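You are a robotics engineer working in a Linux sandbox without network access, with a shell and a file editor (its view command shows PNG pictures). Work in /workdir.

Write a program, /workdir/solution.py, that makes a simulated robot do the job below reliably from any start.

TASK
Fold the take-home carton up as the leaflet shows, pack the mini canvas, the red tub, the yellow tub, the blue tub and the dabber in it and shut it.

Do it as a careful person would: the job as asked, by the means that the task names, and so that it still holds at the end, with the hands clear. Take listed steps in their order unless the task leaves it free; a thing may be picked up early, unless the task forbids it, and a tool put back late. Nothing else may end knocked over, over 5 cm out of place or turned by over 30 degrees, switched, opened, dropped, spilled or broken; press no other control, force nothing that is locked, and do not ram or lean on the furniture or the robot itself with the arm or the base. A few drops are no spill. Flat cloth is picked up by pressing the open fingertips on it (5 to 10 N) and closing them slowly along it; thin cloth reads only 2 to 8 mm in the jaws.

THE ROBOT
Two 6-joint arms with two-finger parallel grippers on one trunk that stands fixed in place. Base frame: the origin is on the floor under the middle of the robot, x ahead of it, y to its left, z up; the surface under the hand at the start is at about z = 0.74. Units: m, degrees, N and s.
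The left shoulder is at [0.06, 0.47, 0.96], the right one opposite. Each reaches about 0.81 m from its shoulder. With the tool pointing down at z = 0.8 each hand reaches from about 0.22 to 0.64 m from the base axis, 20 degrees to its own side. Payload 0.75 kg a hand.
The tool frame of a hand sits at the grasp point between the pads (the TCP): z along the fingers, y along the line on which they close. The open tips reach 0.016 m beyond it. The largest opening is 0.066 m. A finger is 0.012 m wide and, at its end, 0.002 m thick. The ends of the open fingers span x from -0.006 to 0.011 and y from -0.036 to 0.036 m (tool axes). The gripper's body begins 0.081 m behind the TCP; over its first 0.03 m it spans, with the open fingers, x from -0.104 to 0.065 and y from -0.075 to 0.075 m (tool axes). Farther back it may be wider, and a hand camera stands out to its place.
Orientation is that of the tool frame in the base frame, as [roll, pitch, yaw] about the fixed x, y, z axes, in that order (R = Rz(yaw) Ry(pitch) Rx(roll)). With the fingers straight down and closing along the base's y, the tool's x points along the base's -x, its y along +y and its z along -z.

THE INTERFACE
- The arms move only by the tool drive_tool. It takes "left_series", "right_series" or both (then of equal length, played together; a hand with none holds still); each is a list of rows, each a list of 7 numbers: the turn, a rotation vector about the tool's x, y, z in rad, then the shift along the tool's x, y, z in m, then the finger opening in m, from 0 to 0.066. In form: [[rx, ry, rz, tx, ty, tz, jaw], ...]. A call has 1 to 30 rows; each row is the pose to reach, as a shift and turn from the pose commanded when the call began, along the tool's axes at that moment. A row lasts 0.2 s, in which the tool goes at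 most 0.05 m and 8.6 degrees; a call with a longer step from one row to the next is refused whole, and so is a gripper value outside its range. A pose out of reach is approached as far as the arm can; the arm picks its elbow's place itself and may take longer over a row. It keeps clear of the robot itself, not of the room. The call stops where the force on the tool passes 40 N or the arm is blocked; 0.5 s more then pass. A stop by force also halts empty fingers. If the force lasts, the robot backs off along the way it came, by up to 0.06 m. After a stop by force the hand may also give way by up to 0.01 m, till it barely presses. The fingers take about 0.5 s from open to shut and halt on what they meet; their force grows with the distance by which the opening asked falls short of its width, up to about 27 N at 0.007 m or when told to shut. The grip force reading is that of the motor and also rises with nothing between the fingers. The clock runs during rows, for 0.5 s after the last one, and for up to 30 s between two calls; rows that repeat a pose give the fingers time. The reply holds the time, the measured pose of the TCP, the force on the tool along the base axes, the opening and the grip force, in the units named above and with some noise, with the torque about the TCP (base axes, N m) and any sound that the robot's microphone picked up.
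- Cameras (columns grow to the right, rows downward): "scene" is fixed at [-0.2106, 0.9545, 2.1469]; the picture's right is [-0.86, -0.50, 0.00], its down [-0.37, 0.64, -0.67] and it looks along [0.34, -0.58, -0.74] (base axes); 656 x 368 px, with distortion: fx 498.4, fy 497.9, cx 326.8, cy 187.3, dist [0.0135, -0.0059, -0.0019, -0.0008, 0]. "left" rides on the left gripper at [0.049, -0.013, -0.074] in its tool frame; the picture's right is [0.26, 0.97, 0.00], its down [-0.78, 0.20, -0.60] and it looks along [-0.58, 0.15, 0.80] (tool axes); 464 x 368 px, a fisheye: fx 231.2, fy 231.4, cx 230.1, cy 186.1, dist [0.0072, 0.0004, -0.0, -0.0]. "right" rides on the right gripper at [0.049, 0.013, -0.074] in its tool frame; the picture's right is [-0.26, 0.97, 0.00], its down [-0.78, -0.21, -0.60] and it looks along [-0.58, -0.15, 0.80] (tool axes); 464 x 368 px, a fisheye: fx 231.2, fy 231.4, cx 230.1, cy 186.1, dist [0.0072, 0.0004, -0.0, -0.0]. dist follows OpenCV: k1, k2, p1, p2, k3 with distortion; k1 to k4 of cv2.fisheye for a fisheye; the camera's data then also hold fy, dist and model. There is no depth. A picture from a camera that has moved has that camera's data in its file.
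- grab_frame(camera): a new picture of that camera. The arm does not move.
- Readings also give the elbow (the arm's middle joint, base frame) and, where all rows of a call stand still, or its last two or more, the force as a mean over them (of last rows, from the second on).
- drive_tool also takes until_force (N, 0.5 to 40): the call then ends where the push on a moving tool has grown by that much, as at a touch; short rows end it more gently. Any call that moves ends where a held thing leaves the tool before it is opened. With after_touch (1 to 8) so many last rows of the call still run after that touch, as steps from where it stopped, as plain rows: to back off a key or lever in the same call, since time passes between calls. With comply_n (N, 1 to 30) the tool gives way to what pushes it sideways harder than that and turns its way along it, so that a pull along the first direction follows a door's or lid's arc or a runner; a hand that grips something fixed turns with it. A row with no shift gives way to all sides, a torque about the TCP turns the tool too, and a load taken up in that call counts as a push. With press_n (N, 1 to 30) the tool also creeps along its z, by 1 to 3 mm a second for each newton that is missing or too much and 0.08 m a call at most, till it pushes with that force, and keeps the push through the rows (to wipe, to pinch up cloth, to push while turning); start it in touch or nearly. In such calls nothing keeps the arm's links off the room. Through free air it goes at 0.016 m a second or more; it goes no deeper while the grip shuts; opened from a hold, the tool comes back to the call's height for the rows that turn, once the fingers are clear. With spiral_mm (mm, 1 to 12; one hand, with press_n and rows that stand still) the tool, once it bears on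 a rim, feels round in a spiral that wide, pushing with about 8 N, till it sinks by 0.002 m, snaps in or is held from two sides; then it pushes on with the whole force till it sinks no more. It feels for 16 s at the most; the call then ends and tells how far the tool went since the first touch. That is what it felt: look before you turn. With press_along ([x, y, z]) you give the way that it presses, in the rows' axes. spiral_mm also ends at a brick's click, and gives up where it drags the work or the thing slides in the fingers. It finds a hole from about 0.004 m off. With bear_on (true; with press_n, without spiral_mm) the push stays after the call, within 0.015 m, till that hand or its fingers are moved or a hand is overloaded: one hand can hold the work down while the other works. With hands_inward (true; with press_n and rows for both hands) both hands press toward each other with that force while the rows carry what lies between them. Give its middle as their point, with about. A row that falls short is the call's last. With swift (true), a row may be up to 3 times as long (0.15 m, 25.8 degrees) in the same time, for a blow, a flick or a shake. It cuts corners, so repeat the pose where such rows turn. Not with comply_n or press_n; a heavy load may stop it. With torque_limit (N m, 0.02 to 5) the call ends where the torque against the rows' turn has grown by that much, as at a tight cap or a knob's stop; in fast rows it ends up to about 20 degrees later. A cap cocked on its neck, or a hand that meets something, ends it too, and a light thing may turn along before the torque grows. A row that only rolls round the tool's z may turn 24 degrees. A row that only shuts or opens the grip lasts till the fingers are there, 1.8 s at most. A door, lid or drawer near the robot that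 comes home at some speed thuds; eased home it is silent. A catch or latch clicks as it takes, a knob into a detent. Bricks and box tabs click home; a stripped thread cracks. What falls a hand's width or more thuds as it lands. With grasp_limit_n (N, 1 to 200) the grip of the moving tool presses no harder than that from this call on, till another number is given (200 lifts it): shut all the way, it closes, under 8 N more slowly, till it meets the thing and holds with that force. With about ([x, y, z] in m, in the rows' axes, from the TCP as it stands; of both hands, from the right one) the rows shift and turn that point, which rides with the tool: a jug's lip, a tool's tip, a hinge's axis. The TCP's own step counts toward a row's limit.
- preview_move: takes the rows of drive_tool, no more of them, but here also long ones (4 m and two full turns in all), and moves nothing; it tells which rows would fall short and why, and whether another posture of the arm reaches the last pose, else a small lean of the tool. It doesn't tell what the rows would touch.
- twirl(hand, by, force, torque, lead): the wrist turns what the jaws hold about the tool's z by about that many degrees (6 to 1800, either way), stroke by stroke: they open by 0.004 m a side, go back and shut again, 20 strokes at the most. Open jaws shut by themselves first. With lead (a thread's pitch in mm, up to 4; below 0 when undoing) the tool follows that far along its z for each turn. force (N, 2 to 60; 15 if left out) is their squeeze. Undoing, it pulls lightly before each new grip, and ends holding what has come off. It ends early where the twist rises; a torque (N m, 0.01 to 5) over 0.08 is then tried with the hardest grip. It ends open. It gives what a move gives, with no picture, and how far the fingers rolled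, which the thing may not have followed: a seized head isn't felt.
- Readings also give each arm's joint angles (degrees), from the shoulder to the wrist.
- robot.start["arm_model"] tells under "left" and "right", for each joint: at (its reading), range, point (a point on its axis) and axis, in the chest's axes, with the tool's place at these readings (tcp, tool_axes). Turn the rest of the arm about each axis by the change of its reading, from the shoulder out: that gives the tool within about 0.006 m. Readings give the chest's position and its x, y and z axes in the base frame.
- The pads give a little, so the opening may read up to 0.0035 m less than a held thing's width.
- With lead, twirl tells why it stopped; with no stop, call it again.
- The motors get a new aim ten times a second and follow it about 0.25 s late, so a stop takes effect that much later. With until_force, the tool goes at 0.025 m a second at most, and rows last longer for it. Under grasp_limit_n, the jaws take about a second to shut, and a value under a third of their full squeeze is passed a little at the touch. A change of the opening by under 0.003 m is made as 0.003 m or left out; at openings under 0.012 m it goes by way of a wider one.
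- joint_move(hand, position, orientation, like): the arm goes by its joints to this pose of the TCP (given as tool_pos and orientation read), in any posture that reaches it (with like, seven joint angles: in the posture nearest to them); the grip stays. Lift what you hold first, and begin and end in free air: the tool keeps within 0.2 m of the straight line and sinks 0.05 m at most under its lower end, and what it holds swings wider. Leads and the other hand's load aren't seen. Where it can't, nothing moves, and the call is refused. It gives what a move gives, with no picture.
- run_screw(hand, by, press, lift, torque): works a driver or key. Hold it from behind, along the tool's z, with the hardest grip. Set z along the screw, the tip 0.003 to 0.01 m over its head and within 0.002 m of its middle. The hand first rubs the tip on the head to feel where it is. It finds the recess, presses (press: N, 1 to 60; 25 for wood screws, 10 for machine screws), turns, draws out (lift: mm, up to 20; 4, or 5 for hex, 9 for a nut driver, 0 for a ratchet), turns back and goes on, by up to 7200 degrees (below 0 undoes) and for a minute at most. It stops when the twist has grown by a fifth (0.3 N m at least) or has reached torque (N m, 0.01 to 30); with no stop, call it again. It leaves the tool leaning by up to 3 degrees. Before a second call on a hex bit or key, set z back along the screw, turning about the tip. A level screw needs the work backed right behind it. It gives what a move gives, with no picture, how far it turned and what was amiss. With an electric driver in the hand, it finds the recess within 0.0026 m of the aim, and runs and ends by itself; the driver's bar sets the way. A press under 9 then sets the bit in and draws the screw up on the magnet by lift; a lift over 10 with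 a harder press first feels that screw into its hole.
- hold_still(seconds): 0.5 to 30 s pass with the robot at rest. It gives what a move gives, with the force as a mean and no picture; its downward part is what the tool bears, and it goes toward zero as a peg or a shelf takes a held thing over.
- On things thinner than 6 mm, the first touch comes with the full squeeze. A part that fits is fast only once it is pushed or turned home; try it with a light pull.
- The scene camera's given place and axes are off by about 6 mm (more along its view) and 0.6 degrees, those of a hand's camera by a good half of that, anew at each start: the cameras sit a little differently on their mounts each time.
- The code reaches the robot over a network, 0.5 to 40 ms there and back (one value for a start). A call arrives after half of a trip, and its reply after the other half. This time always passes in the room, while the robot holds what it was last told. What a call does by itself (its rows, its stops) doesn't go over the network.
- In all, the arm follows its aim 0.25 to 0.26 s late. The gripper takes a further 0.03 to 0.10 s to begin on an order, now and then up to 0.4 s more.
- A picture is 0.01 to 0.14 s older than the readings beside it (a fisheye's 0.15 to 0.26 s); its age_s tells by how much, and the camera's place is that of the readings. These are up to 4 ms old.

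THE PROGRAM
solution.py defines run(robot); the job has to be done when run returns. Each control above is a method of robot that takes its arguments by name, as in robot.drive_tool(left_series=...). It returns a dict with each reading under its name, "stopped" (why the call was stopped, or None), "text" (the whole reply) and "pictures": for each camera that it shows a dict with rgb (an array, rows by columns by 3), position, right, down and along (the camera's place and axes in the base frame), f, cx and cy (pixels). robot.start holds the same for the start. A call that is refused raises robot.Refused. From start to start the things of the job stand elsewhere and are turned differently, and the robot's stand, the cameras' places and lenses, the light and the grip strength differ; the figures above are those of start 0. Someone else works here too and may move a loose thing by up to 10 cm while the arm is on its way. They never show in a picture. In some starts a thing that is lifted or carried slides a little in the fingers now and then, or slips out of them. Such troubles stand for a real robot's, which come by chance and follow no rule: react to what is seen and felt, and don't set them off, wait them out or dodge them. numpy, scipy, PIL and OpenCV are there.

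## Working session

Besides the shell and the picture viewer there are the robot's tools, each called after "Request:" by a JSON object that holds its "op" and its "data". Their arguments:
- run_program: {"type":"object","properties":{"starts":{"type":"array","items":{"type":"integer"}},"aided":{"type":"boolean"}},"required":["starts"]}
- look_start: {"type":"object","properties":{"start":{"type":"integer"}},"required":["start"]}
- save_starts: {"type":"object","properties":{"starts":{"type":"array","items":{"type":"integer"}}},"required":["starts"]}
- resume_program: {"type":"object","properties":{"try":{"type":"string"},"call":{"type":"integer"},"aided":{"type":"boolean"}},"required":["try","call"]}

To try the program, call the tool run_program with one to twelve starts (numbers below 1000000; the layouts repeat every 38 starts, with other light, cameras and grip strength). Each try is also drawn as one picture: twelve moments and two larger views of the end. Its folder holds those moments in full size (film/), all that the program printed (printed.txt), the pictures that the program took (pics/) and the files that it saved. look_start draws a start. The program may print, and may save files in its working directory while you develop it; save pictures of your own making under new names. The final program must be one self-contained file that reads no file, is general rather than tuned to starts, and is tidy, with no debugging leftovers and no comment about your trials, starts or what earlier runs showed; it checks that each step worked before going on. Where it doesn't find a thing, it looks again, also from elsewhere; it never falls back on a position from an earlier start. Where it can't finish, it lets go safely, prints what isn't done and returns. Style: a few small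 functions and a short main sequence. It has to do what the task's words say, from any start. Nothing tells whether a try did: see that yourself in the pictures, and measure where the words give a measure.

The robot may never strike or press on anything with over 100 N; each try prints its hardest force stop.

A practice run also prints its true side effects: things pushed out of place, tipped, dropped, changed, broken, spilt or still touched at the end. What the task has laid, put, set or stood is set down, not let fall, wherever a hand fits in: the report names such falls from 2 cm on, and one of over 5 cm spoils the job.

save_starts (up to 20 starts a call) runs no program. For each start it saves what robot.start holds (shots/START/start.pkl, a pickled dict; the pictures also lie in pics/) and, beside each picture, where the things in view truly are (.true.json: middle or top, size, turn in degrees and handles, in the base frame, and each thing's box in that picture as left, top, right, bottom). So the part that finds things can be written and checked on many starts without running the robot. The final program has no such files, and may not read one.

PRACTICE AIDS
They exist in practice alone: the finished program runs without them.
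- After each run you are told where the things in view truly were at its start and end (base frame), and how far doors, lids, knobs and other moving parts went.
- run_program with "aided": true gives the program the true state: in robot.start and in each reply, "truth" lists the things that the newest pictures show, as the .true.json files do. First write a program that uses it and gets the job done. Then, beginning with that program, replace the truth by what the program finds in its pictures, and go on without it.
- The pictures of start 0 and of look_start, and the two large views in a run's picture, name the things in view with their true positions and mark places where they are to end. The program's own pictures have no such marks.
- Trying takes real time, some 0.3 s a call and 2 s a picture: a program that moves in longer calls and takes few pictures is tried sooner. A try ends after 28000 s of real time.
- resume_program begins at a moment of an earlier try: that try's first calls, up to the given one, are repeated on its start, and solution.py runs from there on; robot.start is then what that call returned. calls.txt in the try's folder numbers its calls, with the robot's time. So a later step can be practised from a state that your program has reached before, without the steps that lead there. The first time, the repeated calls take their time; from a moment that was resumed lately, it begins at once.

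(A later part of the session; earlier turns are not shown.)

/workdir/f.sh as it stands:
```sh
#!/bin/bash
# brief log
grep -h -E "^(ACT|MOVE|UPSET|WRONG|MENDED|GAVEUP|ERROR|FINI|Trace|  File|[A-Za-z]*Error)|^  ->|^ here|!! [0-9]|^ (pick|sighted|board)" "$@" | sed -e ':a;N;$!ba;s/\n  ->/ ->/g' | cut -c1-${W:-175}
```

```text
truly, at the start (base frame, m): take-home carton middle [0.394, -0.141, 0.741], turned -16.0 degrees; mini canvas middle [0.539, -0.444, 0.754], turned -99.0 degrees; take-home carton inside top [0.394, -0.139, 0.743], turned -16.0 degrees; red tub middle [0.461, 0.34, 0.756], turned 54.0 degrees; yellow tub middle [0.403, 0.383, 0.756], turned 94.0 degrees; blue tub middle [0.345, 0.425, 0.756], turned 134.0 degrees; dabber middle [0.426, -0.421, 0.754], turned -9.0 degrees; take-home carton left lid wing middle [0.358, 0.119, 0.741], turned to 0.0 degrees (shut 90.0, open 0.0); take-home carton left side middle [0.283, -0.109, 0.741], turned to 0.0 degrees (shut 90.0, open 0.0); take-home carton left back ear middle [0.316, 0.007, 0.741], turned to 0.0 degrees (shut 90.0, open 0.0); take-home carton lid middle [0.459, 0.087, 0.741], turned to 0.0 degrees (shut 90.0, open 0.0); take-home carton left front ear middle [0.249, -0.227, 0.741], turned to -0.0 degrees (shut 90.0, open 0.0); take-home carton front wall middle [0.361, -0.257, 0.741], turned to -0.0 degrees (shut 90.0, open 0.0); take-home carton back wall middle [0.427, -0.024, 0.741], turned to -0.0 degrees (shut 90.0, open 0.0); take-home carton lid flap middle [0.489, 0.193, 0.741], turned to 0.0 degrees (shut 90.0, open 0.0); take-home carton wall top middle [0.353, -0.283, 0.741], turned to -0.0 degrees (shut 90.0, open 0.0)
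truly, at the end (base frame, m): take-home carton middle [0.399, -0.11, 0.742], turned 8.0 degrees; mini canvas middle [0.539, -0.444, 0.754], turned -99.0 degrees; take-home carton inside top [0.398, -0.109, 0.743], turned 8.0 degrees; red tub middle [0.461, 0.34, 0.756], turned 54.0 degrees; yellow tub middle [0.403, 0.383, 0.756], turned 94.0 degrees; blue tub middle [0.345, 0.425, 0.756], turned 134.0 degrees; dabber middle [0.426, -0.421, 0.754], turned -9.0 degrees; take-home carton left front ear middle [0.345, -0.217, 0.77], turned to 79.9 degrees (shut 90.0, open 0.0); tub board middle [0.392, 0.381, 0.749], turned 54.0 degrees; take-home carton lid flap middle [0.353, 0.234, 0.742], turned to 0.0 degrees (shut 90.0, open 0.0); take-home carton inner wall middle [0.422, -0.284, 0.742], turned to 0.0 degrees (shut 90.0, open 0.0); take-home carton wall top middle [0.418, -0.257, 0.742], turned to 0.0 degrees (shut 90.0, open 0.0); take-home carton front wall middle [0.415, -0.23, 0.742], turned to 0.3 degrees (shut 90.0, open 0.0); take-home carton right front ear middle [0.476, -0.199, 0.769], turned to 80.8 degrees (shut 90.0, open 0.0); canvas board middle [0.48, -0.435, 0.749], turned -99.0 degrees; take-home carton left side middle [0.303, -0.123, 0.765], turned to 79.4 degrees (shut 90.0, open 0.0)
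truly, parts that move: take-home carton left lid wing turns from 90 (shut) to 0 (open) degrees: 0 at the start, 0 to 0 on the way, 0 at the end; take-home carton left side turns from 90 (shut) to 0 (open) degrees: 0 at the start, 0 to 158.9 on the way, 79.4 at the end; take-home carton left back ear turns from 90 (shut) to 0 (open) degrees: 0 at the start, -72.2 to 0.5 on the way, -33.8 at the end; take-home carton lid turns from 90 (shut) to 0 (open) degrees: 0 at the start, 0 to 0.2 on the way, 0.2 at the end; take-home carton left front ear turns from 90 (shut) to 0 (open) degrees: -0 at the start, -69.9 to 163.4 on the way, 79.9 at the end; take-home carton front wall turns from 90 (shut) to 0 (open) degrees: -0 at the start, -0 to 0.4 on the way, 0.3 at the end; take-home carton back wall turns from 90 (shut) to 0 (open) degrees: -0 at the start, -0.7 to 10.1 on the way, -0.4 at the end; take-home carton lid flap turns from 90 (shut) to 0 (open) degrees: 0 at the start, 0 to 0 on the way, 0 at the end

start 7: the program ran to its end; ended at 1253 s after 950 calls; force stops 5, the hardest at 43 N; side effects: none; picture: runs/038_start7/film.png
truly, at the start (base frame, m): take-home carton middle [0.465, -0.055, 0.741], turned 29.0 degrees; mini canvas middle [0.42, -0.318, 0.754], turned 60.0 degrees; take-home carton inside top [0.464, -0.053, 0.743], turned 29.0 degrees; red tub middle [0.566, 0.543, 0.756], turned 127.0 degrees; yellow tub middle [0.508, 0.499, 0.756], turned 167.0 degrees; blue tub middle [0.451, 0.455, 0.756], turned -153.0 degrees; dabber middle [0.518, -0.379, 0.754], turned 150.0 degrees; take-home carton left side middle [0.364, -0.111, 0.741], turned to 0.0 degrees (shut 90.0, open 0.0); take-home carton left back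 ear middle [0.305, -0.007, 0.741], turned to 0.0 degrees (shut 90.0, open 0.0); take-home carton back wall middle [0.406, 0.05, 0.741], turned to -0.0 degrees (shut 90.0, open 0.0); take-home carton lid middle [0.349, 0.151, 0.741], turned to -0.0 degrees (shut 90.0, open 0.0); take-home carton left front ear middle [0.424, -0.218, 0.741], turned to -0.0 degrees (shut 90.0, open 0.0); take-home carton left lid wing middle [0.255, 0.102, 0.741], turned to 0.0 degrees (shut 90.0, open 0.0); take-home carton lid flap middle [0.295, 0.248, 0.741], turned to 0.0 degrees (shut 90.0, open 0.0); take-home carton front wall middle [0.524, -0.16, 0.741], turned to -0.0 degrees (shut 90.0, open 0.0); take-home carton right lid wing middle [0.44, 0.206, 0.741], turned to 0.0 degrees (shut 90.0, open 0.0)
truly, at the end (base frame, m): take-home carton middle [0.416, -0.069, 0.741], turned 1.0 degrees; mini canvas middle [0.383, -0.106, 0.751], turned 4.0 degrees; take-home carton inside top [0.416, -0.067, 0.743], turned 1.0 degrees; red tub middle [0.405, -0.05, 0.753], turned -13.0 degrees; yellow tub middle [0.377, -0.014, 0.753], turned 31.0 degrees; blue tub middle [0.434, -0.012, 0.753], turned 169.0 degrees; dabber middle [0.462, -0.098, 0.751], turned -90.0 degrees; canvas board middle [0.472, -0.348, 0.749], turned 61.0 degrees; take-home carton wall top middle [0.418, -0.162, 0.79], turned to 90.5 degrees (shut 90.0, open 0.0); take-home carton front wall middle [0.418, -0.165, 0.766], turned to 89.4 degrees (shut 90.0, open 0.0); take-home carton inner wall middle [0.418, -0.158, 0.766], turned to 88.7 degrees (shut 90.0, open 0.0); tub board middle [0.502, 0.514, 0.749], turned 117.0 degrees; take-home carton left side middle [0.324, -0.071, 0.766], turned to 89.2 degrees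 (shut 90.0, open 0.0); take-home carton lid middle [0.414, 0.022, 0.865], turned to 57.8 degrees (shut 90.0, open 0.0); take-home carton lid flap middle [0.414, -0.004, 0.969], turned to -43.5 degrees (shut 90.0, open 0.0); take-home carton left lid wing middle [0.327, 0.002, 0.862], turned to 90.9 degrees (shut 90.0, open 0.0)
truly, parts that move: take-home carton left side turns from 90 (shut) to 0 (open) degrees: 0 at the start, 0 to 148.7 on the way, 89.2 at the end; take-home carton left back ear turns from 90 (shut) to 0 (open) degrees: 0 at the start, -35.5 to 172 on the way, 89.4 at the end; take-home carton back wall turns from 90 (shut) to 0 (open) degrees: -0 at the start, -2.8 to 90.9 on the way, 58 at the end; take-home carton lid turns from 90 (shut) to 0 (open) degrees: -0 at the start, -0 to 92.1 on the way, 57.8 at the end; take-home carton left front ear turns from 90 (shut) to 0 (open) degrees: -0 at the start, -35.5 to 162 on the way, 89.6 at the end; take-home carton left lid wing turns from 90 (shut) to 0 (open) degrees: 0 at the start, 0 to 164.9 on the way, 90.9 at the end; take-home carton lid flap turns from 90 (shut) to 0 (open) degrees: 0 at the start, -84.5 to 95 on the way, -43.5 at the end; take-home carton front wall turns from 90 (shut) to 0 (open) degrees: -0 at the start, -0 to 97.8 on the way, 89.4 at the end

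start 8: the program ran to its end; ended at 828 s after 659 calls; force stops 11, the hardest at 45 N; side effects: none; picture: runs/038_start8/film.png
truly, at the start (base frame, m): take-home carton middle [0.376, -0.053, 0.741], turned -5.0 degrees; mini canvas middle [0.491, -0.358, 0.754], turned 94.0 degrees; take-home carton inside top [0.376, -0.051, 0.743], turned -5.0 degrees; red tub middle [0.341, 0.435, 0.756], turned -110.0 degrees; yellow tub middle [0.408, 0.411, 0.756], turned -70.0 degrees; blue tub middle [0.476, 0.386, 0.756], turned -30.0 degrees; dabber middle [0.606, -0.355, 0.754], turned -176.0 degrees; take-home carton front wall middle [0.366, -0.173, 0.741], turned to -0.0 degrees (shut 90.0, open 0.0); take-home carton wall top middle [0.364, -0.201, 0.741], turned to -0.0 degrees (shut 90.0, open 0.0); take-home carton left front ear middle [0.251, -0.165, 0.741], turned to -0.0 degrees (shut 90.0, open 0.0); take-home carton inner wall middle [0.362, -0.227, 0.741], turned to 0.0 degrees (shut 90.0, open 0.0); take-home carton left side middle [0.261, -0.043, 0.741], turned to -0.0 degrees (shut 90.0, open 0.0); take-home carton right front ear middle [0.481, -0.185, 0.741], turned to -0.0 degrees (shut 90.0, open 0.0); take-home carton right side middle [0.492, -0.063, 0.741], turned to 0.0 degrees (shut 90.0, open 0.0); take-home carton left lid wing middle [0.291, 0.194, 0.741], turned to 0.0 degrees (shut 90.0, open 0.0); take-home carton lid middle [0.396, 0.182, 0.741], turned to 0.0 degrees (shut 90.0, open 0.0)
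truly, at the end (base frame, m): take-home carton middle [0.414, -0.132, 0.742], turned -1.0 degrees; mini canvas middle [0.491, -0.358, 0.754], turned 94.0 degrees; take-home carton inside top [0.415, -0.13, 0.743], turned -1.0 degrees; red tub middle [0.341, 0.435, 0.756], turned -110.0 degrees; yellow tub middle [0.408, 0.411, 0.756], turned -70.0 degrees; blue tub middle [0.476, 0.386, 0.756], turned -30.0 degrees; dabber middle [0.606, -0.355, 0.754], turned -176.0 degrees; take-home carton wall top middle [0.413, -0.226, 0.79], turned to 79.9 degrees (shut 90.0, open 0.0); take-home carton front wall middle [0.413, -0.229, 0.766], turned to 89.5 degrees (shut 90.0, open 0.0); take-home carton inner wall middle [0.413, -0.222, 0.767], turned to 99.1 degrees (shut 90.0, open 0.0); tub board middle [0.419, 0.415, 0.749], turned -110.0 degrees; take-home carton lid flap middle [0.419, 0.215, 0.742], turned to 0.4 degrees (shut 90.0, open 0.0); take-home carton left side middle [0.323, -0.131, 0.766], turned to 89.6 degrees (shut 90.0, open 0.0); canvas board middle [0.551, -0.354, 0.749], turned 94.0 degrees; take-home carton right side middle [0.507, -0.133, 0.766], turned to 88.7 degrees (shut 90.0, open 0.0); take-home carton left lid wing middle [0.312, 0.109, 0.746], turned to 14.6 degrees (shut 90.0, open 0.0)
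truly, parts that move: take-home carton front wall turns from 90 (shut) to 0 (open) degrees: -0 at the start, -0 to 92.6 on the way, 89.5 at the end; take-home carton wall top turns from 90 (shut) to 0 (open) degrees: -0 at the start, -2.1 to 97.7 on the way, 79.9 at the end; take-home carton left front ear turns from 90 (shut) to 0 (open) degrees: -0 at the start, -71.8 to 165.7 on the way, 89.6 at the end; take-home carton inner wall turns from 90 (shut) to 0 (open) degrees: 0 at the start, -1.6 to 102.5 on the way, 99.1 at the end; take-home carton left side turns from 90 (shut) to 0 (open) degrees: -0 at the start, -0 to 158.8 on the way, 89.6 at the end; take-home carton right front ear turns from 90 (shut) to 0 (open) degrees: -0 at the start, -52.2 to 163 on the way, 89.6 at the end; take-home carton right side turns from 90 (shut) to 0 (open) degrees: 0 at the start, 0 to 153.3 on the way, 88.7 at the end; take-home carton left lid wing turns from 90 (shut) to 0 (open) degrees: 0 at the start, 0 to 38.6 on the way, 14.6 at the end

start 9: the program ran to its end; ended at 418 s after 345 calls; force stops 1, the hardest at 40 N; side effects: th box lid is still touched; picture: runs/038_start9/film.png
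truly, at the start (base frame, m): take-home carton middle [0.422, -0.07, 0.741], turned 35.0 degrees; mini canvas middle [0.543, -0.386, 0.754], turned -89.0 degrees; take-home carton inside top [0.421, -0.069, 0.743], turned 35.0 degrees; red tub middle [0.356, 0.432, 0.756], turned -88.0 degrees; yellow tub middle [0.428, 0.434, 0.756], turned -48.0 degrees; blue tub middle [0.5, 0.437, 0.756], turned -8.0 degrees; dabber middle [0.427, -0.383, 0.754], turned 1.0 degrees; take-home carton left side middle [0.327, -0.136, 0.741], turned to 0.0 degrees (shut 90.0, open 0.0); take-home carton left front ear middle [0.397, -0.236, 0.741], turned to 0.0 degrees (shut 90.0, open 0.0); take-home carton front wall middle [0.491, -0.169, 0.741], turned to -0.0 degrees (shut 90.0, open 0.0); take-home carton wall top middle [0.506, -0.191, 0.741], turned to -0.0 degrees (shut 90.0, open 0.0); take-home carton inner wall middle [0.522, -0.214, 0.741], turned to -0.0 degrees (shut 90.0, open 0.0); take-home carton left back ear middle [0.258, -0.037, 0.741], turned to 0.0 degrees (shut 90.0, open 0.0); take-home carton back wall middle [0.353, 0.029, 0.741], turned to -0.0 degrees (shut 90.0, open 0.0); take-home carton right side middle [0.517, -0.004, 0.741], turned to -0.0 degrees (shut 90.0, open 0.0); take-home carton right front ear middle [0.586, -0.104, 0.741], turned to -0.0 degrees (shut 90.0, open 0.0)
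truly, at the end (base frame, m): take-home carton middle [-0.024, -0.338, 0.095], turned 139.0 degrees; mini canvas middle [0.543, -0.388, 0.754], turned -88.0 degrees; take-home carton inside top [-0.023, -0.336, 0.094], turned 139.0 degrees; red tub middle [0.356, 0.432, 0.756], turned -88.0 degrees; yellow tub middle [0.428, 0.434, 0.756], turned -48.0 degrees; blue tub middle [0.5, 0.437, 0.756], turned -8.0 degrees; dabber middle [0.428, -0.388, 0.754], turned 2.0 degrees; tub board middle [0.436, 0.443, 0.749], turned -88.0 degrees; canvas board middle [0.483, -0.391, 0.749], turned -88.0 degrees
truly, parts that move: take-home carton left side turns from 90 (shut) to 0 (open) degrees: 0 at the start, 0 to 158.4 on the way, 87.9 at the end; take-home carton left front ear turns from 90 (shut) to 0 (open) degrees: 0 at the start, -70.3 to 0.7 on the way, -34.8 at the end; take-home carton front wall turns from 90 (shut) to 0 (open) degrees: -0 at the start, -0.5 to 0.3 on the way, -0.5 at the end; take-home carton wall top turns from 90 (shut) to 0 (open) degrees: -0 at the start, -0.3 to 0.1 on the way, -0.1 at the end; take-home carton inner wall turns from 90 (shut) to 0 (open) degrees: -0 at the start, -0 to 0.5 on the way, 0.5 at the end; take-home carton left back ear turns from 90 (shut) to 0 (open) degrees: 0 at the start, -70.2 to 1.4 on the way, -34.8 at the end; take-home carton back wall turns from 90 (shut) to 0 (open) degrees: -0 at the start, -0 to 9 on the way, 2.6 at the end; take-home carton right side turns from 90 (shut) to 0 (open) degrees: -0 at the start, -0 to 149.8 on the way, 81.6 at the end

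start 11: the program ran to its end; ended at 943 s after 732 calls; force stops 10, the hardest at 44 N; side effects: th board1 was pushed out of place; picture: runs/038_start11/film.png
truly, at the start (base frame, m): take-home carton middle [0.391, -0.121, 0.741], turned 0.0 degrees; mini canvas middle [0.353, -0.409, 0.754], turned 57.0 degrees; take-home carton inside top [0.391, -0.119, 0.743], turned 0.0 degrees; red tub middle [0.39, 0.338, 0.756], turned -98.0 degrees; yellow tub middle [0.461, 0.328, 0.756], turned -58.0 degrees; blue tub middle [0.533, 0.318, 0.756], turned -18.0 degrees; dabber middle [0.446, -0.477, 0.754], turned 147.0 degrees; take-home carton left lid wing middle [0.284, 0.118, 0.741], turned to 0.0 degrees (shut 90.0, open 0.0); take-home carton lid middle [0.39, 0.115, 0.741], turned to 0.0 degrees (shut 90.0, open 0.0); take-home carton lid flap middle [0.389, 0.226, 0.741], turned to 0.0 degrees (shut 90.0, open 0.0); take-home carton left back ear middle [0.275, -0.001, 0.741], turned to 0.0 degrees (shut 90.0, open 0.0); take-home carton back wall middle [0.39, 0.0, 0.741], turned to -0.0 degrees (shut 90.0, open 0.0); take-home carton right lid wing middle [0.495, 0.119, 0.741], turned to 0.0 degrees (shut 90.0, open 0.0); take-home carton left side middle [0.276, -0.122, 0.741], turned to 0.0 degrees (shut 90.0, open 0.0); take-home carton left front ear middle [0.277, -0.244, 0.741], turned to -0.0 degrees (shut 90.0, open 0.0); take-home carton front wall middle [0.392, -0.242, 0.741], turned to -0.0 degrees (shut 90.0, open 0.0)
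truly, at the end (base frame, m): take-home carton middle [0.427, -0.149, 0.742], turned 0.0 degrees; mini canvas middle [0.352, -0.413, 0.754], turned 58.0 degrees; take-home carton inside top [0.427, -0.147, 0.743], turned 0.0 degrees; red tub middle [0.401, 0.396, 0.756], turned -98.0 degrees; yellow tub middle [0.473, 0.386, 0.756], turned -58.0 degrees; blue tub middle [0.544, 0.375, 0.756], turned -19.0 degrees; dabber middle [0.447, -0.479, 0.754], turned 148.0 degrees; take-home carton wall top middle [0.427, -0.242, 0.79], turned to 79.6 degrees (shut 90.0, open 0.0); take-home carton front wall middle [0.427, -0.246, 0.766], turned to 89.5 degrees (shut 90.0, open 0.0); take-home carton inner wall middle [0.427, -0.239, 0.767], turned to 99.4 degrees (shut 90.0, open 0.0); canvas board middle [0.403, -0.445, 0.749], turned 58.0 degrees; take-home carton left side middle [0.335, -0.149, 0.766], turned to 88.7 degrees (shut 90.0, open 0.0); tub board middle [0.482, 0.394, 0.749], turned -99.0 degrees; take-home carton lid flap middle [0.426, 0.198, 0.742], turned to 0.8 degrees (shut 90.0, open 0.0); take-home carton right side middle [0.519, -0.149, 0.766], turned to 89.0 degrees (shut 90.0, open 0.0); take-home carton left lid wing middle [0.321, 0.091, 0.747], turned to 16.5 degrees (shut 90.0, open 0.0)
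truly, parts that move: take-home carton left lid wing turns from 90 (shut) to 0 (open) degrees: 0 at the start, 0 to 41.8 on the way, 16.5 at the end; take-home carton lid turns from 90 (shut) to 0 (open) degrees: 0 at the start, -0.6 to 4.9 on the way, 0 at the end; take-home carton lid flap turns from 90 (shut) to 0 (open) degrees: 0 at the start, 0 to 1.3 on the way, 0.8 at the end; take-home carton left back ear turns from 90 (shut) to 0 (open) degrees: 0 at the start, -68.7 to 172 on the way, 85.9 at the end; take-home carton back wall turns from 90 (shut) to 0 (open) degrees: -0 at the start, -2.5 to 5.7 on the way, -0 at the end; take-home carton right lid wing turns from 90 (shut) to 0 (open) degrees: 0 at the start, -0.9 to 7.8 on the way, 1 at the end; take-home carton left side turns from 90 (shut) to 0 (open) degrees: 0 at the start, 0 to 157.9 on the way, 88.7 at the end; take-home carton left front ear turns from 90 (shut) to 0 (open) degrees: -0 at the start, -68.7 to 163.9 on the way, 89.6 at the end

start 13: the program ran to its end; ended at 180 s after 164 calls; force stops 0; side effects: th box on the floor; picture: runs/038_start13/film.png
truly, at the start (base frame, m): take-home carton middle [0.433, -0.133, 0.741], turned 15.0 degrees; mini canvas middle [0.462, -0.443, 0.754], turned -117.0 degrees; take-home carton inside top [0.433, -0.131, 0.743], turned 15.0 degrees; red tub middle [0.326, 0.466, 0.756], turned -173.0 degrees; yellow tub middle [0.335, 0.395, 0.756], turned -133.0 degrees; blue tub middle [0.344, 0.323, 0.756], turned -93.0 degrees; dabber middle [0.362, -0.386, 0.754], turned -27.0 degrees; take-home carton lid middle [0.372, 0.096, 0.741], turned to 0.0 degrees (shut 90.0, open 0.0); take-home carton left lid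 wing middle [0.269, 0.072, 0.741], turned to 0.0 degrees (shut 90.0, open 0.0); take-home carton left side middle [0.321, -0.162, 0.741], turned to 0.0 degrees (shut 90.0, open 0.0); take-home carton lid flap middle [0.344, 0.203, 0.741], turned to 0.0 degrees (shut 90.0, open 0.0); take-home carton left back ear middle [0.29, -0.046, 0.741], turned to 0.0 degrees (shut 90.0, open 0.0); take-home carton right lid wing middle [0.474, 0.126, 0.741], turned to 0.0 degrees (shut 90.0, open 0.0); take-home carton back wall middle [0.402, -0.016, 0.741], turned to -0.0 degrees (shut 90.0, open 0.0); take-home carton left front ear middle [0.353, -0.281, 0.741], turned to -0.0 degrees (shut 90.0, open 0.0); take-home carton front wall middle [0.464, -0.249, 0.741], turned to -0.0 degrees (shut 90.0, open 0.0)
truly, at the end (base frame, m): take-home carton middle [0.102, -0.637, 0.013], turned 28.0 degrees; mini canvas middle [0.471, -0.446, 0.754], turned -118.0 degrees; take-home carton inside top [0.101, -0.635, 0.015], turned 28.0 degrees; red tub middle [0.326, 0.466, 0.756], turned -173.0 degrees; yellow tub middle [0.335, 0.395, 0.756], turned -133.0 degrees; blue tub middle [0.344, 0.323, 0.756], turned -93.0 degrees; dabber middle [0.458, -0.341, 0.748], turned -68.0 degrees; tub board middle [0.344, 0.388, 0.749], turned -173.0 degrees; canvas board middle [0.418, -0.418, 0.749], turned -118.0 degrees
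truly, parts that move: take-home carton lid turns from 90 (shut) to 0 (open) degrees: 0 at the start, 0 to 0.2 on the way, 0 at the end; take-home carton left lid wing turns from 90 (shut) to 0 (open) degrees: 0 at the start, -0.1 to 0 on the way, -0 at the end; take-home carton left side turns from 90 (shut) to 0 (open) degrees: 0 at the start, -0.1 to 6 on the way, 2.8 at the end; take-home carton lid flap turns from 90 (shut) to 0 (open) degrees: 0 at the start, 0 to 0 on the way, 0 at the end; take-home carton left back ear turns from 90 (shut) to 0 (open) degrees: 0 at the start, 0 to 1.8 on the way, 1.8 at the end; take-home carton right lid wing turns from 90 (shut) to 0 (open) degrees: 0 at the start, 0 to 7 on the way, 1.3 at the end; take-home carton back wall turns from 90 (shut) to 0 (open) degrees: -0 at the start, -80.7 to 3.6 on the way, -80.7 at the end; take-home carton left front ear turns from 90 (shut) to 0 (open) degrees: -0 at the start, -0 to 1.1 on the way, 0.6 at the end

start 14: the program ran to its end; ended at 725 s after 574 calls; force stops 6, the hardest at 44 N; side effects: none; picture: runs/038_start14/film.png
truly, at the start (base frame, m): take-home carton middle [0.345, -0.093, 0.741], turned 7.0 degrees; mini canvas middle [0.345, -0.439, 0.754], turned 101.0 degrees; take-home carton inside top [0.344, -0.092, 0.743], turned 7.0 degrees; red tub middle [0.287, 0.366, 0.756], turned -84.0 degrees; yellow tub middle [0.359, 0.374, 0.756], turned -44.0 degrees; blue tub middle [0.43, 0.381, 0.756], turned -4.0 degrees; dabber middle [0.459, -0.423, 0.754], turned -169.0 degrees; take-home carton front wall middle [0.36, -0.213, 0.741], turned to -0.0 degrees (shut 90.0, open 0.0); take-home carton left side middle [0.23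, -0.108, 0.741], turned to 0.0 degrees (shut 90.0, open 0.0); take-home carton wall top middle [0.363, -0.24, 0.741], turned to -0.0 degrees (shut 90.0, open 0.0); take-home carton left front ear middle [0.245, -0.229, 0.741], turned to -0.0 degrees (shut 90.0, open 0.0); take-home carton inner wall middle [0.367, -0.267, 0.741], turned to 0.0 degrees (shut 90.0, open 0.0); take-home carton right side middle [0.459, -0.079, 0.741], turned to 0.0 degrees (shut 90.0, open 0.0); take-home carton lid middle [0.315, 0.141, 0.741], turned to 0.0 degrees (shut 90.0, open 0.0); take-home carton right lid wing middle [0.419, 0.158, 0.741], turned to 0.0 degrees (shut 90.0, open 0.0); take-home carton lid flap middle [0.301, 0.251, 0.741], turned to 0.0 degrees (shut 90.0, open 0.0)
truly, at the end (base frame, m): take-home carton middle [0.386, -0.16, 0.742], turned -6.0 degrees; mini canvas middle [0.345, -0.439, 0.754], turned 101.0 degrees; take-home carton inside top [0.386, -0.158, 0.743], turned -6.0 degrees; red tub middle [0.287, 0.366, 0.756], turned -84.0 degrees; yellow tub middle [0.359, 0.374, 0.756], turned -44.0 degrees; blue tub middle [0.43, 0.381, 0.756], turned -4.0 degrees; dabber middle [0.459, -0.423, 0.754], turned -169.0 degrees; take-home carton wall top middle [0.376, -0.253, 0.79], turned to 80.5 degrees (shut 90.0, open 0.0); take-home carton front wall middle [0.376, -0.256, 0.766], turned to 89.5 degrees (shut 90.0, open 0.0); take-home carton inner wall middle [0.377, -0.249, 0.767], turned to 98.5 degrees (shut 90.0, open 0.0); tub board middle [0.366, 0.383, 0.749], turned -84.0 degrees; canvas board middle [0.404, -0.428, 0.749], turned 101.0 degrees; take-home carton left side middle [0.294, -0.151, 0.766], turned to 88.7 degrees (shut 90.0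, open 0.0); take-home carton lid flap middle [0.421, 0.185, 0.742], turned to 0.2 degrees (shut 90.0, open 0.0); take-home carton right side middle [0.477, -0.169, 0.766], turned to 89.1 degrees (shut 90.0, open 0.0); take-home carton left lid wing middle [0.305, 0.089, 0.746], turned to 14.0 degrees (shut 90.0, open 0.0)
truly, parts that move: take-home carton front wall turns from 90 (shut) to 0 (open) degrees: -0 at the start, -0 to 95.2 on the way, 89.5 at the end; take-home carton left side turns from 90 (shut) to 0 (open) degrees: 0 at the start, -0.4 to 148.5 on the way, 88.7 at the end; take-home carton wall top turns from 90 (shut) to 0 (open) degrees: -0 at the start, -0.1 to 97.4 on the way, 80.5 at the end; take-home carton left front ear turns from 90 (shut) to 0 (open) degrees: -0 at the start, -34.9 to 165.3 on the way, 89.6 at the end; take-home carton inner wall turns from 90 (shut) to 0 (open) degrees: 0 at the start, 0 to 101.5 on the way, 98.5 at the end; take-home carton right side turns from 90 (shut) to 0 (open) degrees: 0 at the start, 0 to 158.2 on the way, 89.1 at the end; take-home carton lid turns from 90 (shut) to 0 (open) degrees: 0 at the start, -0.6 to 1.3 on the way, 0 at the end; take-home carton right lid wing turns from 90 (shut) to 0 (open) degrees: 0 at the start, -0.7 to 3.6 on the way, 1.4 at the end

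start 15: the program ran to its end; ended at 387 s after 332 calls; force stops 14, the hardest at 48 N; side effects: none; picture: runs/038_start15/film.png
truly, at the start (base frame, m): take-home carton middle [0.418, -0.075, 0.741], turned 2.0 degrees; mini canvas middle [0.511, -0.337, 0.754], turned -70.0 degrees; take-home carton inside top [0.418, -0.073, 0.743], turned 2.0 degrees; red tub middle [0.462, 0.522, 0.756], turned 165.0 degrees; yellow tub middle [0.444, 0.453, 0.756], turned -155.0 degrees; blue tub middle [0.426, 0.383, 0.756], turned -115.0 degrees; dabber middle [0.401, -0.372, 0.754], turned 20.0 degrees; take-home carton left side middle [0.303, -0.08, 0.741], turned to 0.0 degrees (shut 90.0, open 0.0); take-home carton left front ear middle [0.308, -0.202, 0.741], turned to -0.0 degrees (shut 90.0, open 0.0); take-home carton left back ear middle [0.298, 0.04, 0.741], turned to 0.0 degrees (shut 90.0, open 0.0); take-home carton front wall middle [0.423, -0.196, 0.741], turned to -0.0 degrees (shut 90.0, open 0.0); take-home carton back wall middle [0.413, 0.046, 0.741], turned to -0.0 degrees (shut 90.0, open 0.0); take-home carton wall top middle [0.424, -0.223, 0.741], turned to -0.0 degrees (shut 90.0, open 0.0); take-home carton inner wall middle [0.425, -0.25, 0.741], turned to 0.0 degrees (shut 90.0, open 0.0); take-home carton right side middle [0.534, -0.07, 0.741], turned to 0.0 degrees (shut 90.0, open 0.0); take-home carton lid flap middle [0.404, 0.272, 0.741], turned to 0.0 degrees (shut 90.0, open 0.0)
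truly, at the end (base frame, m): take-home carton middle [0.379, -0.074, 0.742], turned -1.0 degrees; mini canvas middle [0.52, -0.371, 0.754], turned -78.0 degrees; take-home carton inside top [0.379, -0.073, 0.743], turned -1.0 degrees; red tub middle [0.462, 0.522, 0.756], turned 165.0 degrees; yellow tub middle [0.444, 0.453, 0.756], turned -155.0 degrees; blue tub middle [0.426, 0.383, 0.756], turned -115.0 degrees; dabber middle [0.407, -0.39, 0.754], turned 12.0 degrees; take-home carton lid flap middle [0.387, 0.273, 0.742], turned to 0.0 degrees (shut 90.0, open 0.0); take-home carton inner wall middle [0.375, -0.249, 0.742], turned to 0.1 degrees (shut 90.0, open 0.0); take-home carton left front ear middle [0.275, -0.194, 0.764], turned to -12.3 degrees (shut 90.0, open 0.0); take-home carton wall top middle [0.375, -0.223, 0.742], turned to 0.1 degrees (shut 90.0, open 0.0); take-home carton front wall middle [0.376, -0.195, 0.742], turned to 0.1 degrees (shut 90.0, open 0.0); canvas board middle [0.462, -0.384, 0.749], turned -78.0 degrees; tub board middle [0.45, 0.443, 0.749], turned 165.0 degrees; take-home carton left lid wing middle [0.279, 0.167, 0.742], turned to 1.2 degrees (shut 90.0, open 0.0); take-home carton lid middle [0.384, 0.162, 0.742], turned to -0.1 degrees (shut 90.0, open 0.0)
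truly, parts that move: take-home carton left side turns from 90 (shut) to 0 (open) degrees: 0 at the start, 0 to 147.5 on the way, 82.3 at the end; take-home carton left front ear turns from 90 (shut) to 0 (open) degrees: -0 at the start, -30.7 to 0.2 on the way, -12.3 at the end; take-home carton left back ear turns from 90 (shut) to 0 (open) degrees: 0 at the start, -30.6 to 2 on the way, -12.3 at the end; take-home carton front wall turns from 90 (shut) to 0 (open) degrees: -0 at the start, -0 to 0.5 on the way, 0.1 at the end; take-home carton back wall turns from 90 (shut) to 0 (open) degrees: -0 at the start, -0.2 to 8.4 on the way, 0.1 at the end; take-home carton wall top turns from 90 (shut) to 0 (open) degrees: -0 at the start, -0 to 0.1 on the way, 0.1 at the end; take-home carton inner wall turns from 90 (shut) to 0 (open) degrees: 0 at the start, 0 to 0.1 on the way, 0.1 at the end; take-home carton right side turns from 90 (shut) to 0 (open) degrees: 0 at the start, 0 to 146.3 on the way, 22.7 at the end

start 16: the program ran to its end; ended at 313 s after 271 calls; force stops 0; side effects: none; picture: runs/038_start16/film.png
truly, at the start (base frame, m): take-home carton middle [0.495, -0.158, 0.741], turned 17.0 degrees; mini canvas middle [0.442, -0.446, 0.754], turned 69.0 degrees; take-home carton inside top [0.494, -0.156, 0.743], turned 17.0 degrees; red tub middle [0.41, 0.275, 0.756], turned -89.0 degrees; yellow tub middle [0.482, 0.277, 0.756], turned -49.0 degrees; blue tub middle [0.554, 0.279, 0.756], turned -9.0 degrees; dabber middle [0.548, -0.492, 0.754], turned 159.0 degrees; take-home carton left side middle [0.384, -0.191, 0.741], turned to 0.0 degrees (shut 90.0, open 0.0); take-home carton left front ear middle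 [0.42, -0.309, 0.741], turned to -0.0 degrees (shut 90.0, open 0.0); take-home carton left back ear middle [0.349, -0.076, 0.741], turned to 0.0 degrees (shut 90.0, open 0.0); take-home carton front wall middle [0.53, -0.273, 0.741], turned to -0.0 degrees (shut 90.0, open 0.0); take-home carton back wall middle [0.46, -0.042, 0.741], turned to -0.0 degrees (shut 90.0, open 0.0); take-home carton wall top middle [0.538, -0.299, 0.741], turned to -0.0 degrees (shut 90.0, open 0.0); take-home carton left lid wing middle [0.324, 0.041, 0.741], turned to 0.0 degrees (shut 90.0, open 0.0); take-home carton lid flap middle [0.394, 0.174, 0.741], turned to 0.0 degrees (shut 90.0, open 0.0); take-home carton inner wall middle [0.546, -0.325, 0.741], turned to 0.0 degrees (shut 90.0, open 0.0)
truly, at the end (base frame, m): take-home carton middle [0.396, -0.181, 0.742], turned 14.0 degrees; mini canvas middle [0.448, -0.452, 0.754], turned 69.0 degrees; take-home carton inside top [0.395, -0.179, 0.743], turned 14.0 degrees; red tub middle [0.407, 0.285, 0.756], turned -92.0 degrees; yellow tub middle [0.48, 0.283, 0.756], turned -52.0 degrees; blue tub middle [0.551, 0.281, 0.756], turned -12.0 degrees; dabber middle [0.554, -0.497, 0.754], turned 160.0 degrees; take-home carton left front ear middle [0.314, -0.326, 0.752], turned to -1.1 degrees (shut 90.0, open 0.0); take-home carton wall top middle [0.43, -0.325, 0.742], turned to 0.7 degrees (shut 90.0, open 0.0); take-home carton front wall middle [0.424, -0.298, 0.742], turned to 0.4 degrees (shut 90.0, open 0.0); take-home carton inner wall middle [0.437, -0.351, 0.743], turned to 0.7 degrees (shut 90.0, open 0.0); take-home carton left side middle [0.286, -0.207, 0.753], turned to 27.2 degrees (shut 90.0, open 0.0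); tub board middle [0.487, 0.291, 0.749], turned -92.0 degrees; canvas board middle [0.504, -0.473, 0.749], turned 70.0 degrees; take-home carton right front ear middle [0.537, -0.273, 0.742], turned to 0.5 degrees (shut 90.0, open 0.0); take-home carton left back ear middle [0.258, -0.09, 0.752], turned to -0.4 degrees (shut 90.0, open 0.0)
truly, parts that move: take-home carton left side turns from 90 (shut) to 0 (open) degrees: 0 at the start, 0 to 56 on the way, 27.2 at the end; take-home carton left front ear turns from 90 (shut) to 0 (open) degrees: -0 at the start, -1.1 to -0 on the way, -1.1 at the end; take-home carton left back ear turns from 90 (shut) to 0 (open) degrees: 0 at the start, -0.4 to 0 on the way, -0.4 at the end; take-home carton front wall turns from 90 (shut) to 0 (open) degrees: -0 at the start, -0 to 0.5 on the way, 0.4 at the end; take-home carton back wall turns from 90 (shut) to 0 (open) degrees: -0 at the start, -0 to 8.9 on the way, 0 at the end; take-home carton wall top turns from 90 (shut) to 0 (open) degrees: -0 at the start, -0.1 to 0.7 on the way, 0.7 at the end; take-home carton left lid wing turns from 90 (shut) to 0 (open) degrees: 0 at the start, -0.5 to 0 on the way, -0.5 at the end; take-home carton lid flap turns from 90 (shut) to 0 (open) degrees: 0 at the start, -0.1 to 0 on the way, -0.1 at the end
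```

```bash
cd /workdir; for s in 0 3 13 16; do echo "=== $s"; W=150 ./f.sh runs/038_start$s/log.txt; done
```

```text
=== 0
 board 0.49 [0.496 0.326] 114 edge 0.266
 board 0.55 [ 0.472 -0.506] 132 edge 0.266
 here -23.7; (0,0,1) 10.5
MOVE slide [ 0.395 -0.075] 10 -> 17 t=17 [ 0.407 -0.09 ] 13
ACT sideR tip_up 10.8 -> 38 t=38 [ 0.416 -0.096] 15 sideR=8(8)
 here -4.7; (0,0,1) 2.5 (-1,0,1) 5.4
MOVE slide [ 0.375 -0.075] 10 -> 49 t=51 [ 0.382 -0.069] 9
ACT sideR scoop 5.1 -> 66 t=71 [ 0.39  -0.076] 7 sideR=44(43)
ACT sideR lay 5.8
   !! 81 stopped in row 5 (left hand): the force on the tool passed its limit at 40 N ; 
UPSET 81 stopped in row 5 (left hand): the force on the tool passed its limit at 40 N (the readings are from after the stop); the commanded pose is no
ACT sideL rock 3.0 -> 103 t=118 [ 0.381 -0.074] 9 bearR=-8(-16)
ACT sideL scoop 4.1
   !! 113 stopped in row 2 (right hand): the force on the tool passed its limit at 43 N ; 
UPSET 113 stopped in row 2 (right hand): the force on the tool passed its limit at 43 N (the readings are from after the stop); the commanded pose is 
ACT sideL scoop 4.7 -> 132 t=150 [ 0.397 -0.084] 10 bearR=-13(-16)
ACT sideL rock 3.6 -> 146 t=170 [ 0.389 -0.081] 10
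 here 1.2; (0,0,1) 4.5
MOVE carry [ 0.395 -0.075] 10 -> 156 t=183 [ 0.389 -0.079] 9
ACT sideL rock 1.7 -> 170 t=202 [ 0.38  -0.082] 9
ACT sideL scoop 2.8
UPSET 178 stopped in row 4 (right hand): the force on the tool passed its limit at 40 N (the readings are from after the stop); the commanded pose is 
ACT sideL scoop 6.0 -> 197 t=235 [ 0.389 -0.093] 11
 here 1.3; (0,0,1) 4.4
MOVE carry [ 0.395 -0.075] 10 -> 207 t=248 [ 0.397 -0.075] 10
ACT sideL rock 2.9 -> 221 t=266 [ 0.39  -0.077] 10 inner=4(nan) sideR=81(82) bearR=-17(-16)
 here -0.3; (0,0,1) 2.6 (-1,0,1) -0.7 (0,-1,1) 2.6 (0,1,1) 2.1 (0,0,2) -0.9 (-1,-1,1) -0.8 (-1,1,1) -0.7 (-1,0,2) -11.8 (0,-1,2) -0.9 (0,1,2) -6.5
MOVE carry [ 0.395 -0.075] 10 -> 231 t=283 [ 0.389 -0.075] 9
 here 1.5; (0,0,1) 4.4
MOVE carry [ 0.395 -0.075] 10 -> 241 t=295 [ 0.399 -0.075] 10
ACT sideL rock 6.3 -> 256 t=313 [ 0.39  -0.075] 10 sideL=6(8)
ACT sideL scoop 7.0 -> 272 t=331 [ 0.395 -0.08 ] 11
ACT sideL scoop 12.2 -> 287 t=348 [ 0.409 -0.087] 13
ACT sideL scoop 6.4 -> 302 t=368 [ 0.424 -0.09 ] 14
 here -18.4; (0,0,1) -1.6 (-1,0,1) -7.9 (0,-1,1) -1.6 (0,1,1) -1.6 (0,0,2) -14.4 (-1,-1,1) -7.4 (-1,1,1) -7.9 (-1,0,2) -11.8 (0,-1,2) -1.6 (0,1,2) -31
MOVE carry [ 0.395 -0.075] 10 -> 312 t=384 [ 0.404 -0.081] 12
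ACT sideL rock 4.7 -> 326 t=403 [ 0.399 -0.09 ] 12 sideL=12(11)
ACT sideL scoop 8.2
   !! 330 stopped in row 4 (left hand): the force on the tool passed its limit at 40 N ; 
UPSET 330 stopped in row 4 (left hand): the force on the tool passed its limit at 40 N (the readings are from after the stop); the commanded pose is n
GAVEUP the sides failed time after time
=== 3
 board 0.52 [0.516 0.35 ] 12 edge 0.358
 board 0.56 [ 0.656 -0.45 ] 66 edge 0.358
 here -15.3; (0,-1,0) 4.6
MOVE slide [ 0.448 -0.095] 0 -> 17 t=14 [ 0.453 -0.094] -3
ACT sideR tip_up 2.8 -> 38 t=35 [ 0.457 -0.094] -2 sideL=4(16)
ACT sideR tip_up 2.5 -> 60 t=56 [ 0.459 -0.096] 0 sideL=25(28)
 here -1.5; (0,-1,0) 0.9 (-1,-1,0) 5.6
MOVE slide [ 0.428 -0.095] 0 -> 71 t=69 [ 0.428 -0.095] 1
ACT sideR scoop 5.4 -> 89 t=89 [ 0.427 -0.1  ] -4
ACT sideR tip_up 3.7 -> 109 t=111 [ 0.43  -0.105] -1 sideL=31(33)
ACT sideR scoop 7.3 -> 127 t=130 [ 0.419 -0.108] -4
ACT sideR scoop 10.2 -> 144 t=149 [ 0.417 -0.114] -10 sideR=41(40)
ACT sideR lay 8.3
UPSET 163 the carton does not look as expected
   !! 167 heard: thud, thud, thud
WRONG 175 {'mm': 230, 'yaw': 174} -> 175 t=187 [ 0.263 -0.227] 0 sideR=100(nan)
 here -44.8; (3,-1,0) 3.7 (3,-1,1) -4.4 (3,-2,0) 2.7 (3,-2,1) 4.4
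MOVE carry [ 0.508 -0.115] 10
WRONG 177 {'mm': 228, 'yaw': 176}
UPSET 185 the carton does not look as expected
GAVEUP the carton can't be made out
=== 13
 board 0.56 [0.336 0.386] 96 edge 0.254
 board 0.55 [ 0.404 -0.418] 150 edge 0.254
ACT sideR tip_up 7.3 -> 24 t=19 [ 0.431 -0.137] 17
ACT sideR tip_up 7.5 -> 42 t=38 [ 0.434 -0.14 ] 18
 here -13.5; (1,-1,-1) 8.7
MOVE slide [ 0.415 -0.095] -10 -> 53 t=52 [ 0.425 -0.095] -11
ACT sideR scoop 8.2 -> 68 t=67 [ 0.418 -0.097] -13
 here 1.4; (1,-1,-1) 3.5 (1,-2,-1) -0.2 (2,-1,-1) 0.1 (0,-2,-1) 3.4 (1,-2,0) 3.4 (2,0,-1) 3.9 (2,-2,-1) -1.9 (2,-2,0) 2.6 (3,-2,0) 0.1 (2,-2,1) 7.5
MOVE slide [ 0.435 -0.115] 10 -> 79 t=82 [ 0.442 -0.111] 8
ACT sideR tip_up 5.4 -> 99 t=101 [ 0.446 -0.113] 10 sideR=5(5)
 here -13.2; (0,-2,0) 10.0
MOVE slide [ 0.395 -0.115] 0 -> 110 t=116 [ 0.397 -0.111] -1
ACT sideR scoop 10.4 -> 128 t=136 [ 0.399 -0.116] -5 sideR=44(42)
ACT sideR lay 12.2
UPSET 147 the carton does not look as expected
   !! 154 heard: thud
GAVEUP the carton can't be made out
=== 16
 board 0.50 [0.492 0.282] 0 edge 0.314
 board 0.52 [ 0.496 -0.47 ] 156 edge 0.314
 here -10.1; (-1,0,3) 7.7
MOVE slide [ 0.384 -0.075] 30 -> 17 t=18 [ 0.392 -0.072] 30
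ACT sideR tip_up 14.0 -> 34 t=35 [ 0.396 -0.073] 31 sideL=8(9)
ACT sideR tip_up 13.1 -> 52 t=54 [ 0.399 -0.073] 32
 here -58.4; (-1,0,3) -37.6 (-1,-1,3) -27.9 (0,-1,3) -43.8 (-2,-1,3) 0.1 (-2,0,3) -18.4 (-2,-2,3) 6.0
MOVE slide [ 0.364 -0.115] 30 -> 63 t=72 [ 0.364 -0.105] 29 sideL=12(12)
ACT sideR scoop 3.9 -> 81 t=94 [ 0.357 -0.114] 24
ACT sideR tip_up 5.4 -> 101 t=115 [ 0.36  -0.116] 24
ACT sideR scoop 3.5 -> 117 t=133 [ 0.349 -0.125] 19
 here -3.6; (0,-2,2) -0.5 (-1,-2,2) -0.5 (0,-3,2) -0.5 (0,-2,3) -0.5 (0,-1,3) -0.5 (-1,-3,2) -0.5 (-1,-2,3) -0.5 (1,-3,2) -0.5 (1,-2,3) -0.5 (0,-3,3) 
MOVE slide [ 0.404 -0.115] 20
   !! 118 left hand out of reach: row 7 (row 7: the arm would meet the robot's body; short by 0.042 m and 1.0 degrees)
UPSET 118 a pose was out of reach -> 124 t=145 [ 0.352 -0.126] 19
 here -1.4; (0,-2,2) 0.0 (-1,-2,2) 0.0 (0,-3,2) 0.0 (0,-2,3) 0.0 (0,-1,3) 0.0 (-1,-3,2) 0.0 (-1,-2,3) 0.0 (1,-3,2) 0.0 (1,-2,3) 0.0 (0,-3,3) 0.0
ACT sideR tip_up -1.4
   !! 131 right hand out of reach: row 2 (row 2: the arm would meet the robot's body; short by 0.01 m and 0.0 degrees)
UPSET 131 a pose was out of reach -> 137 t=161 [ 0.355 -0.129] 20 inner=4(0)
ACT sideR scoop 6.0 -> 152 t=179 [ 0.363 -0.133] 20 sideR=6(0)
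ACT sideR scoop 9.2 -> 165 t=196 [ 0.364 -0.142] 22 sideR=0(0)
ACT sideR tip_up 7.4 -> 184 t=216 [ 0.372 -0.147] 23 sideL=21(25)
ACT sideR tip_up 9.9 -> 202 t=235 [ 0.378 -0.154] 24
ACT sideR scoop 10.4 -> 217 t=252 [ 0.364 -0.172] 15
ACT sideR tip_up 3.5 -> 236 t=271 [ 0.374 -0.177] 14
ACT sideR scoop 8.5 -> 250 t=288 [ 0.384 -0.178] 16
ACT sideR tip_up 6.0 -> 269 t=308 [ 0.391 -0.176] 14 sideL=29(27) bearR=4(1)
GAVEUP the sides failed time after time
```

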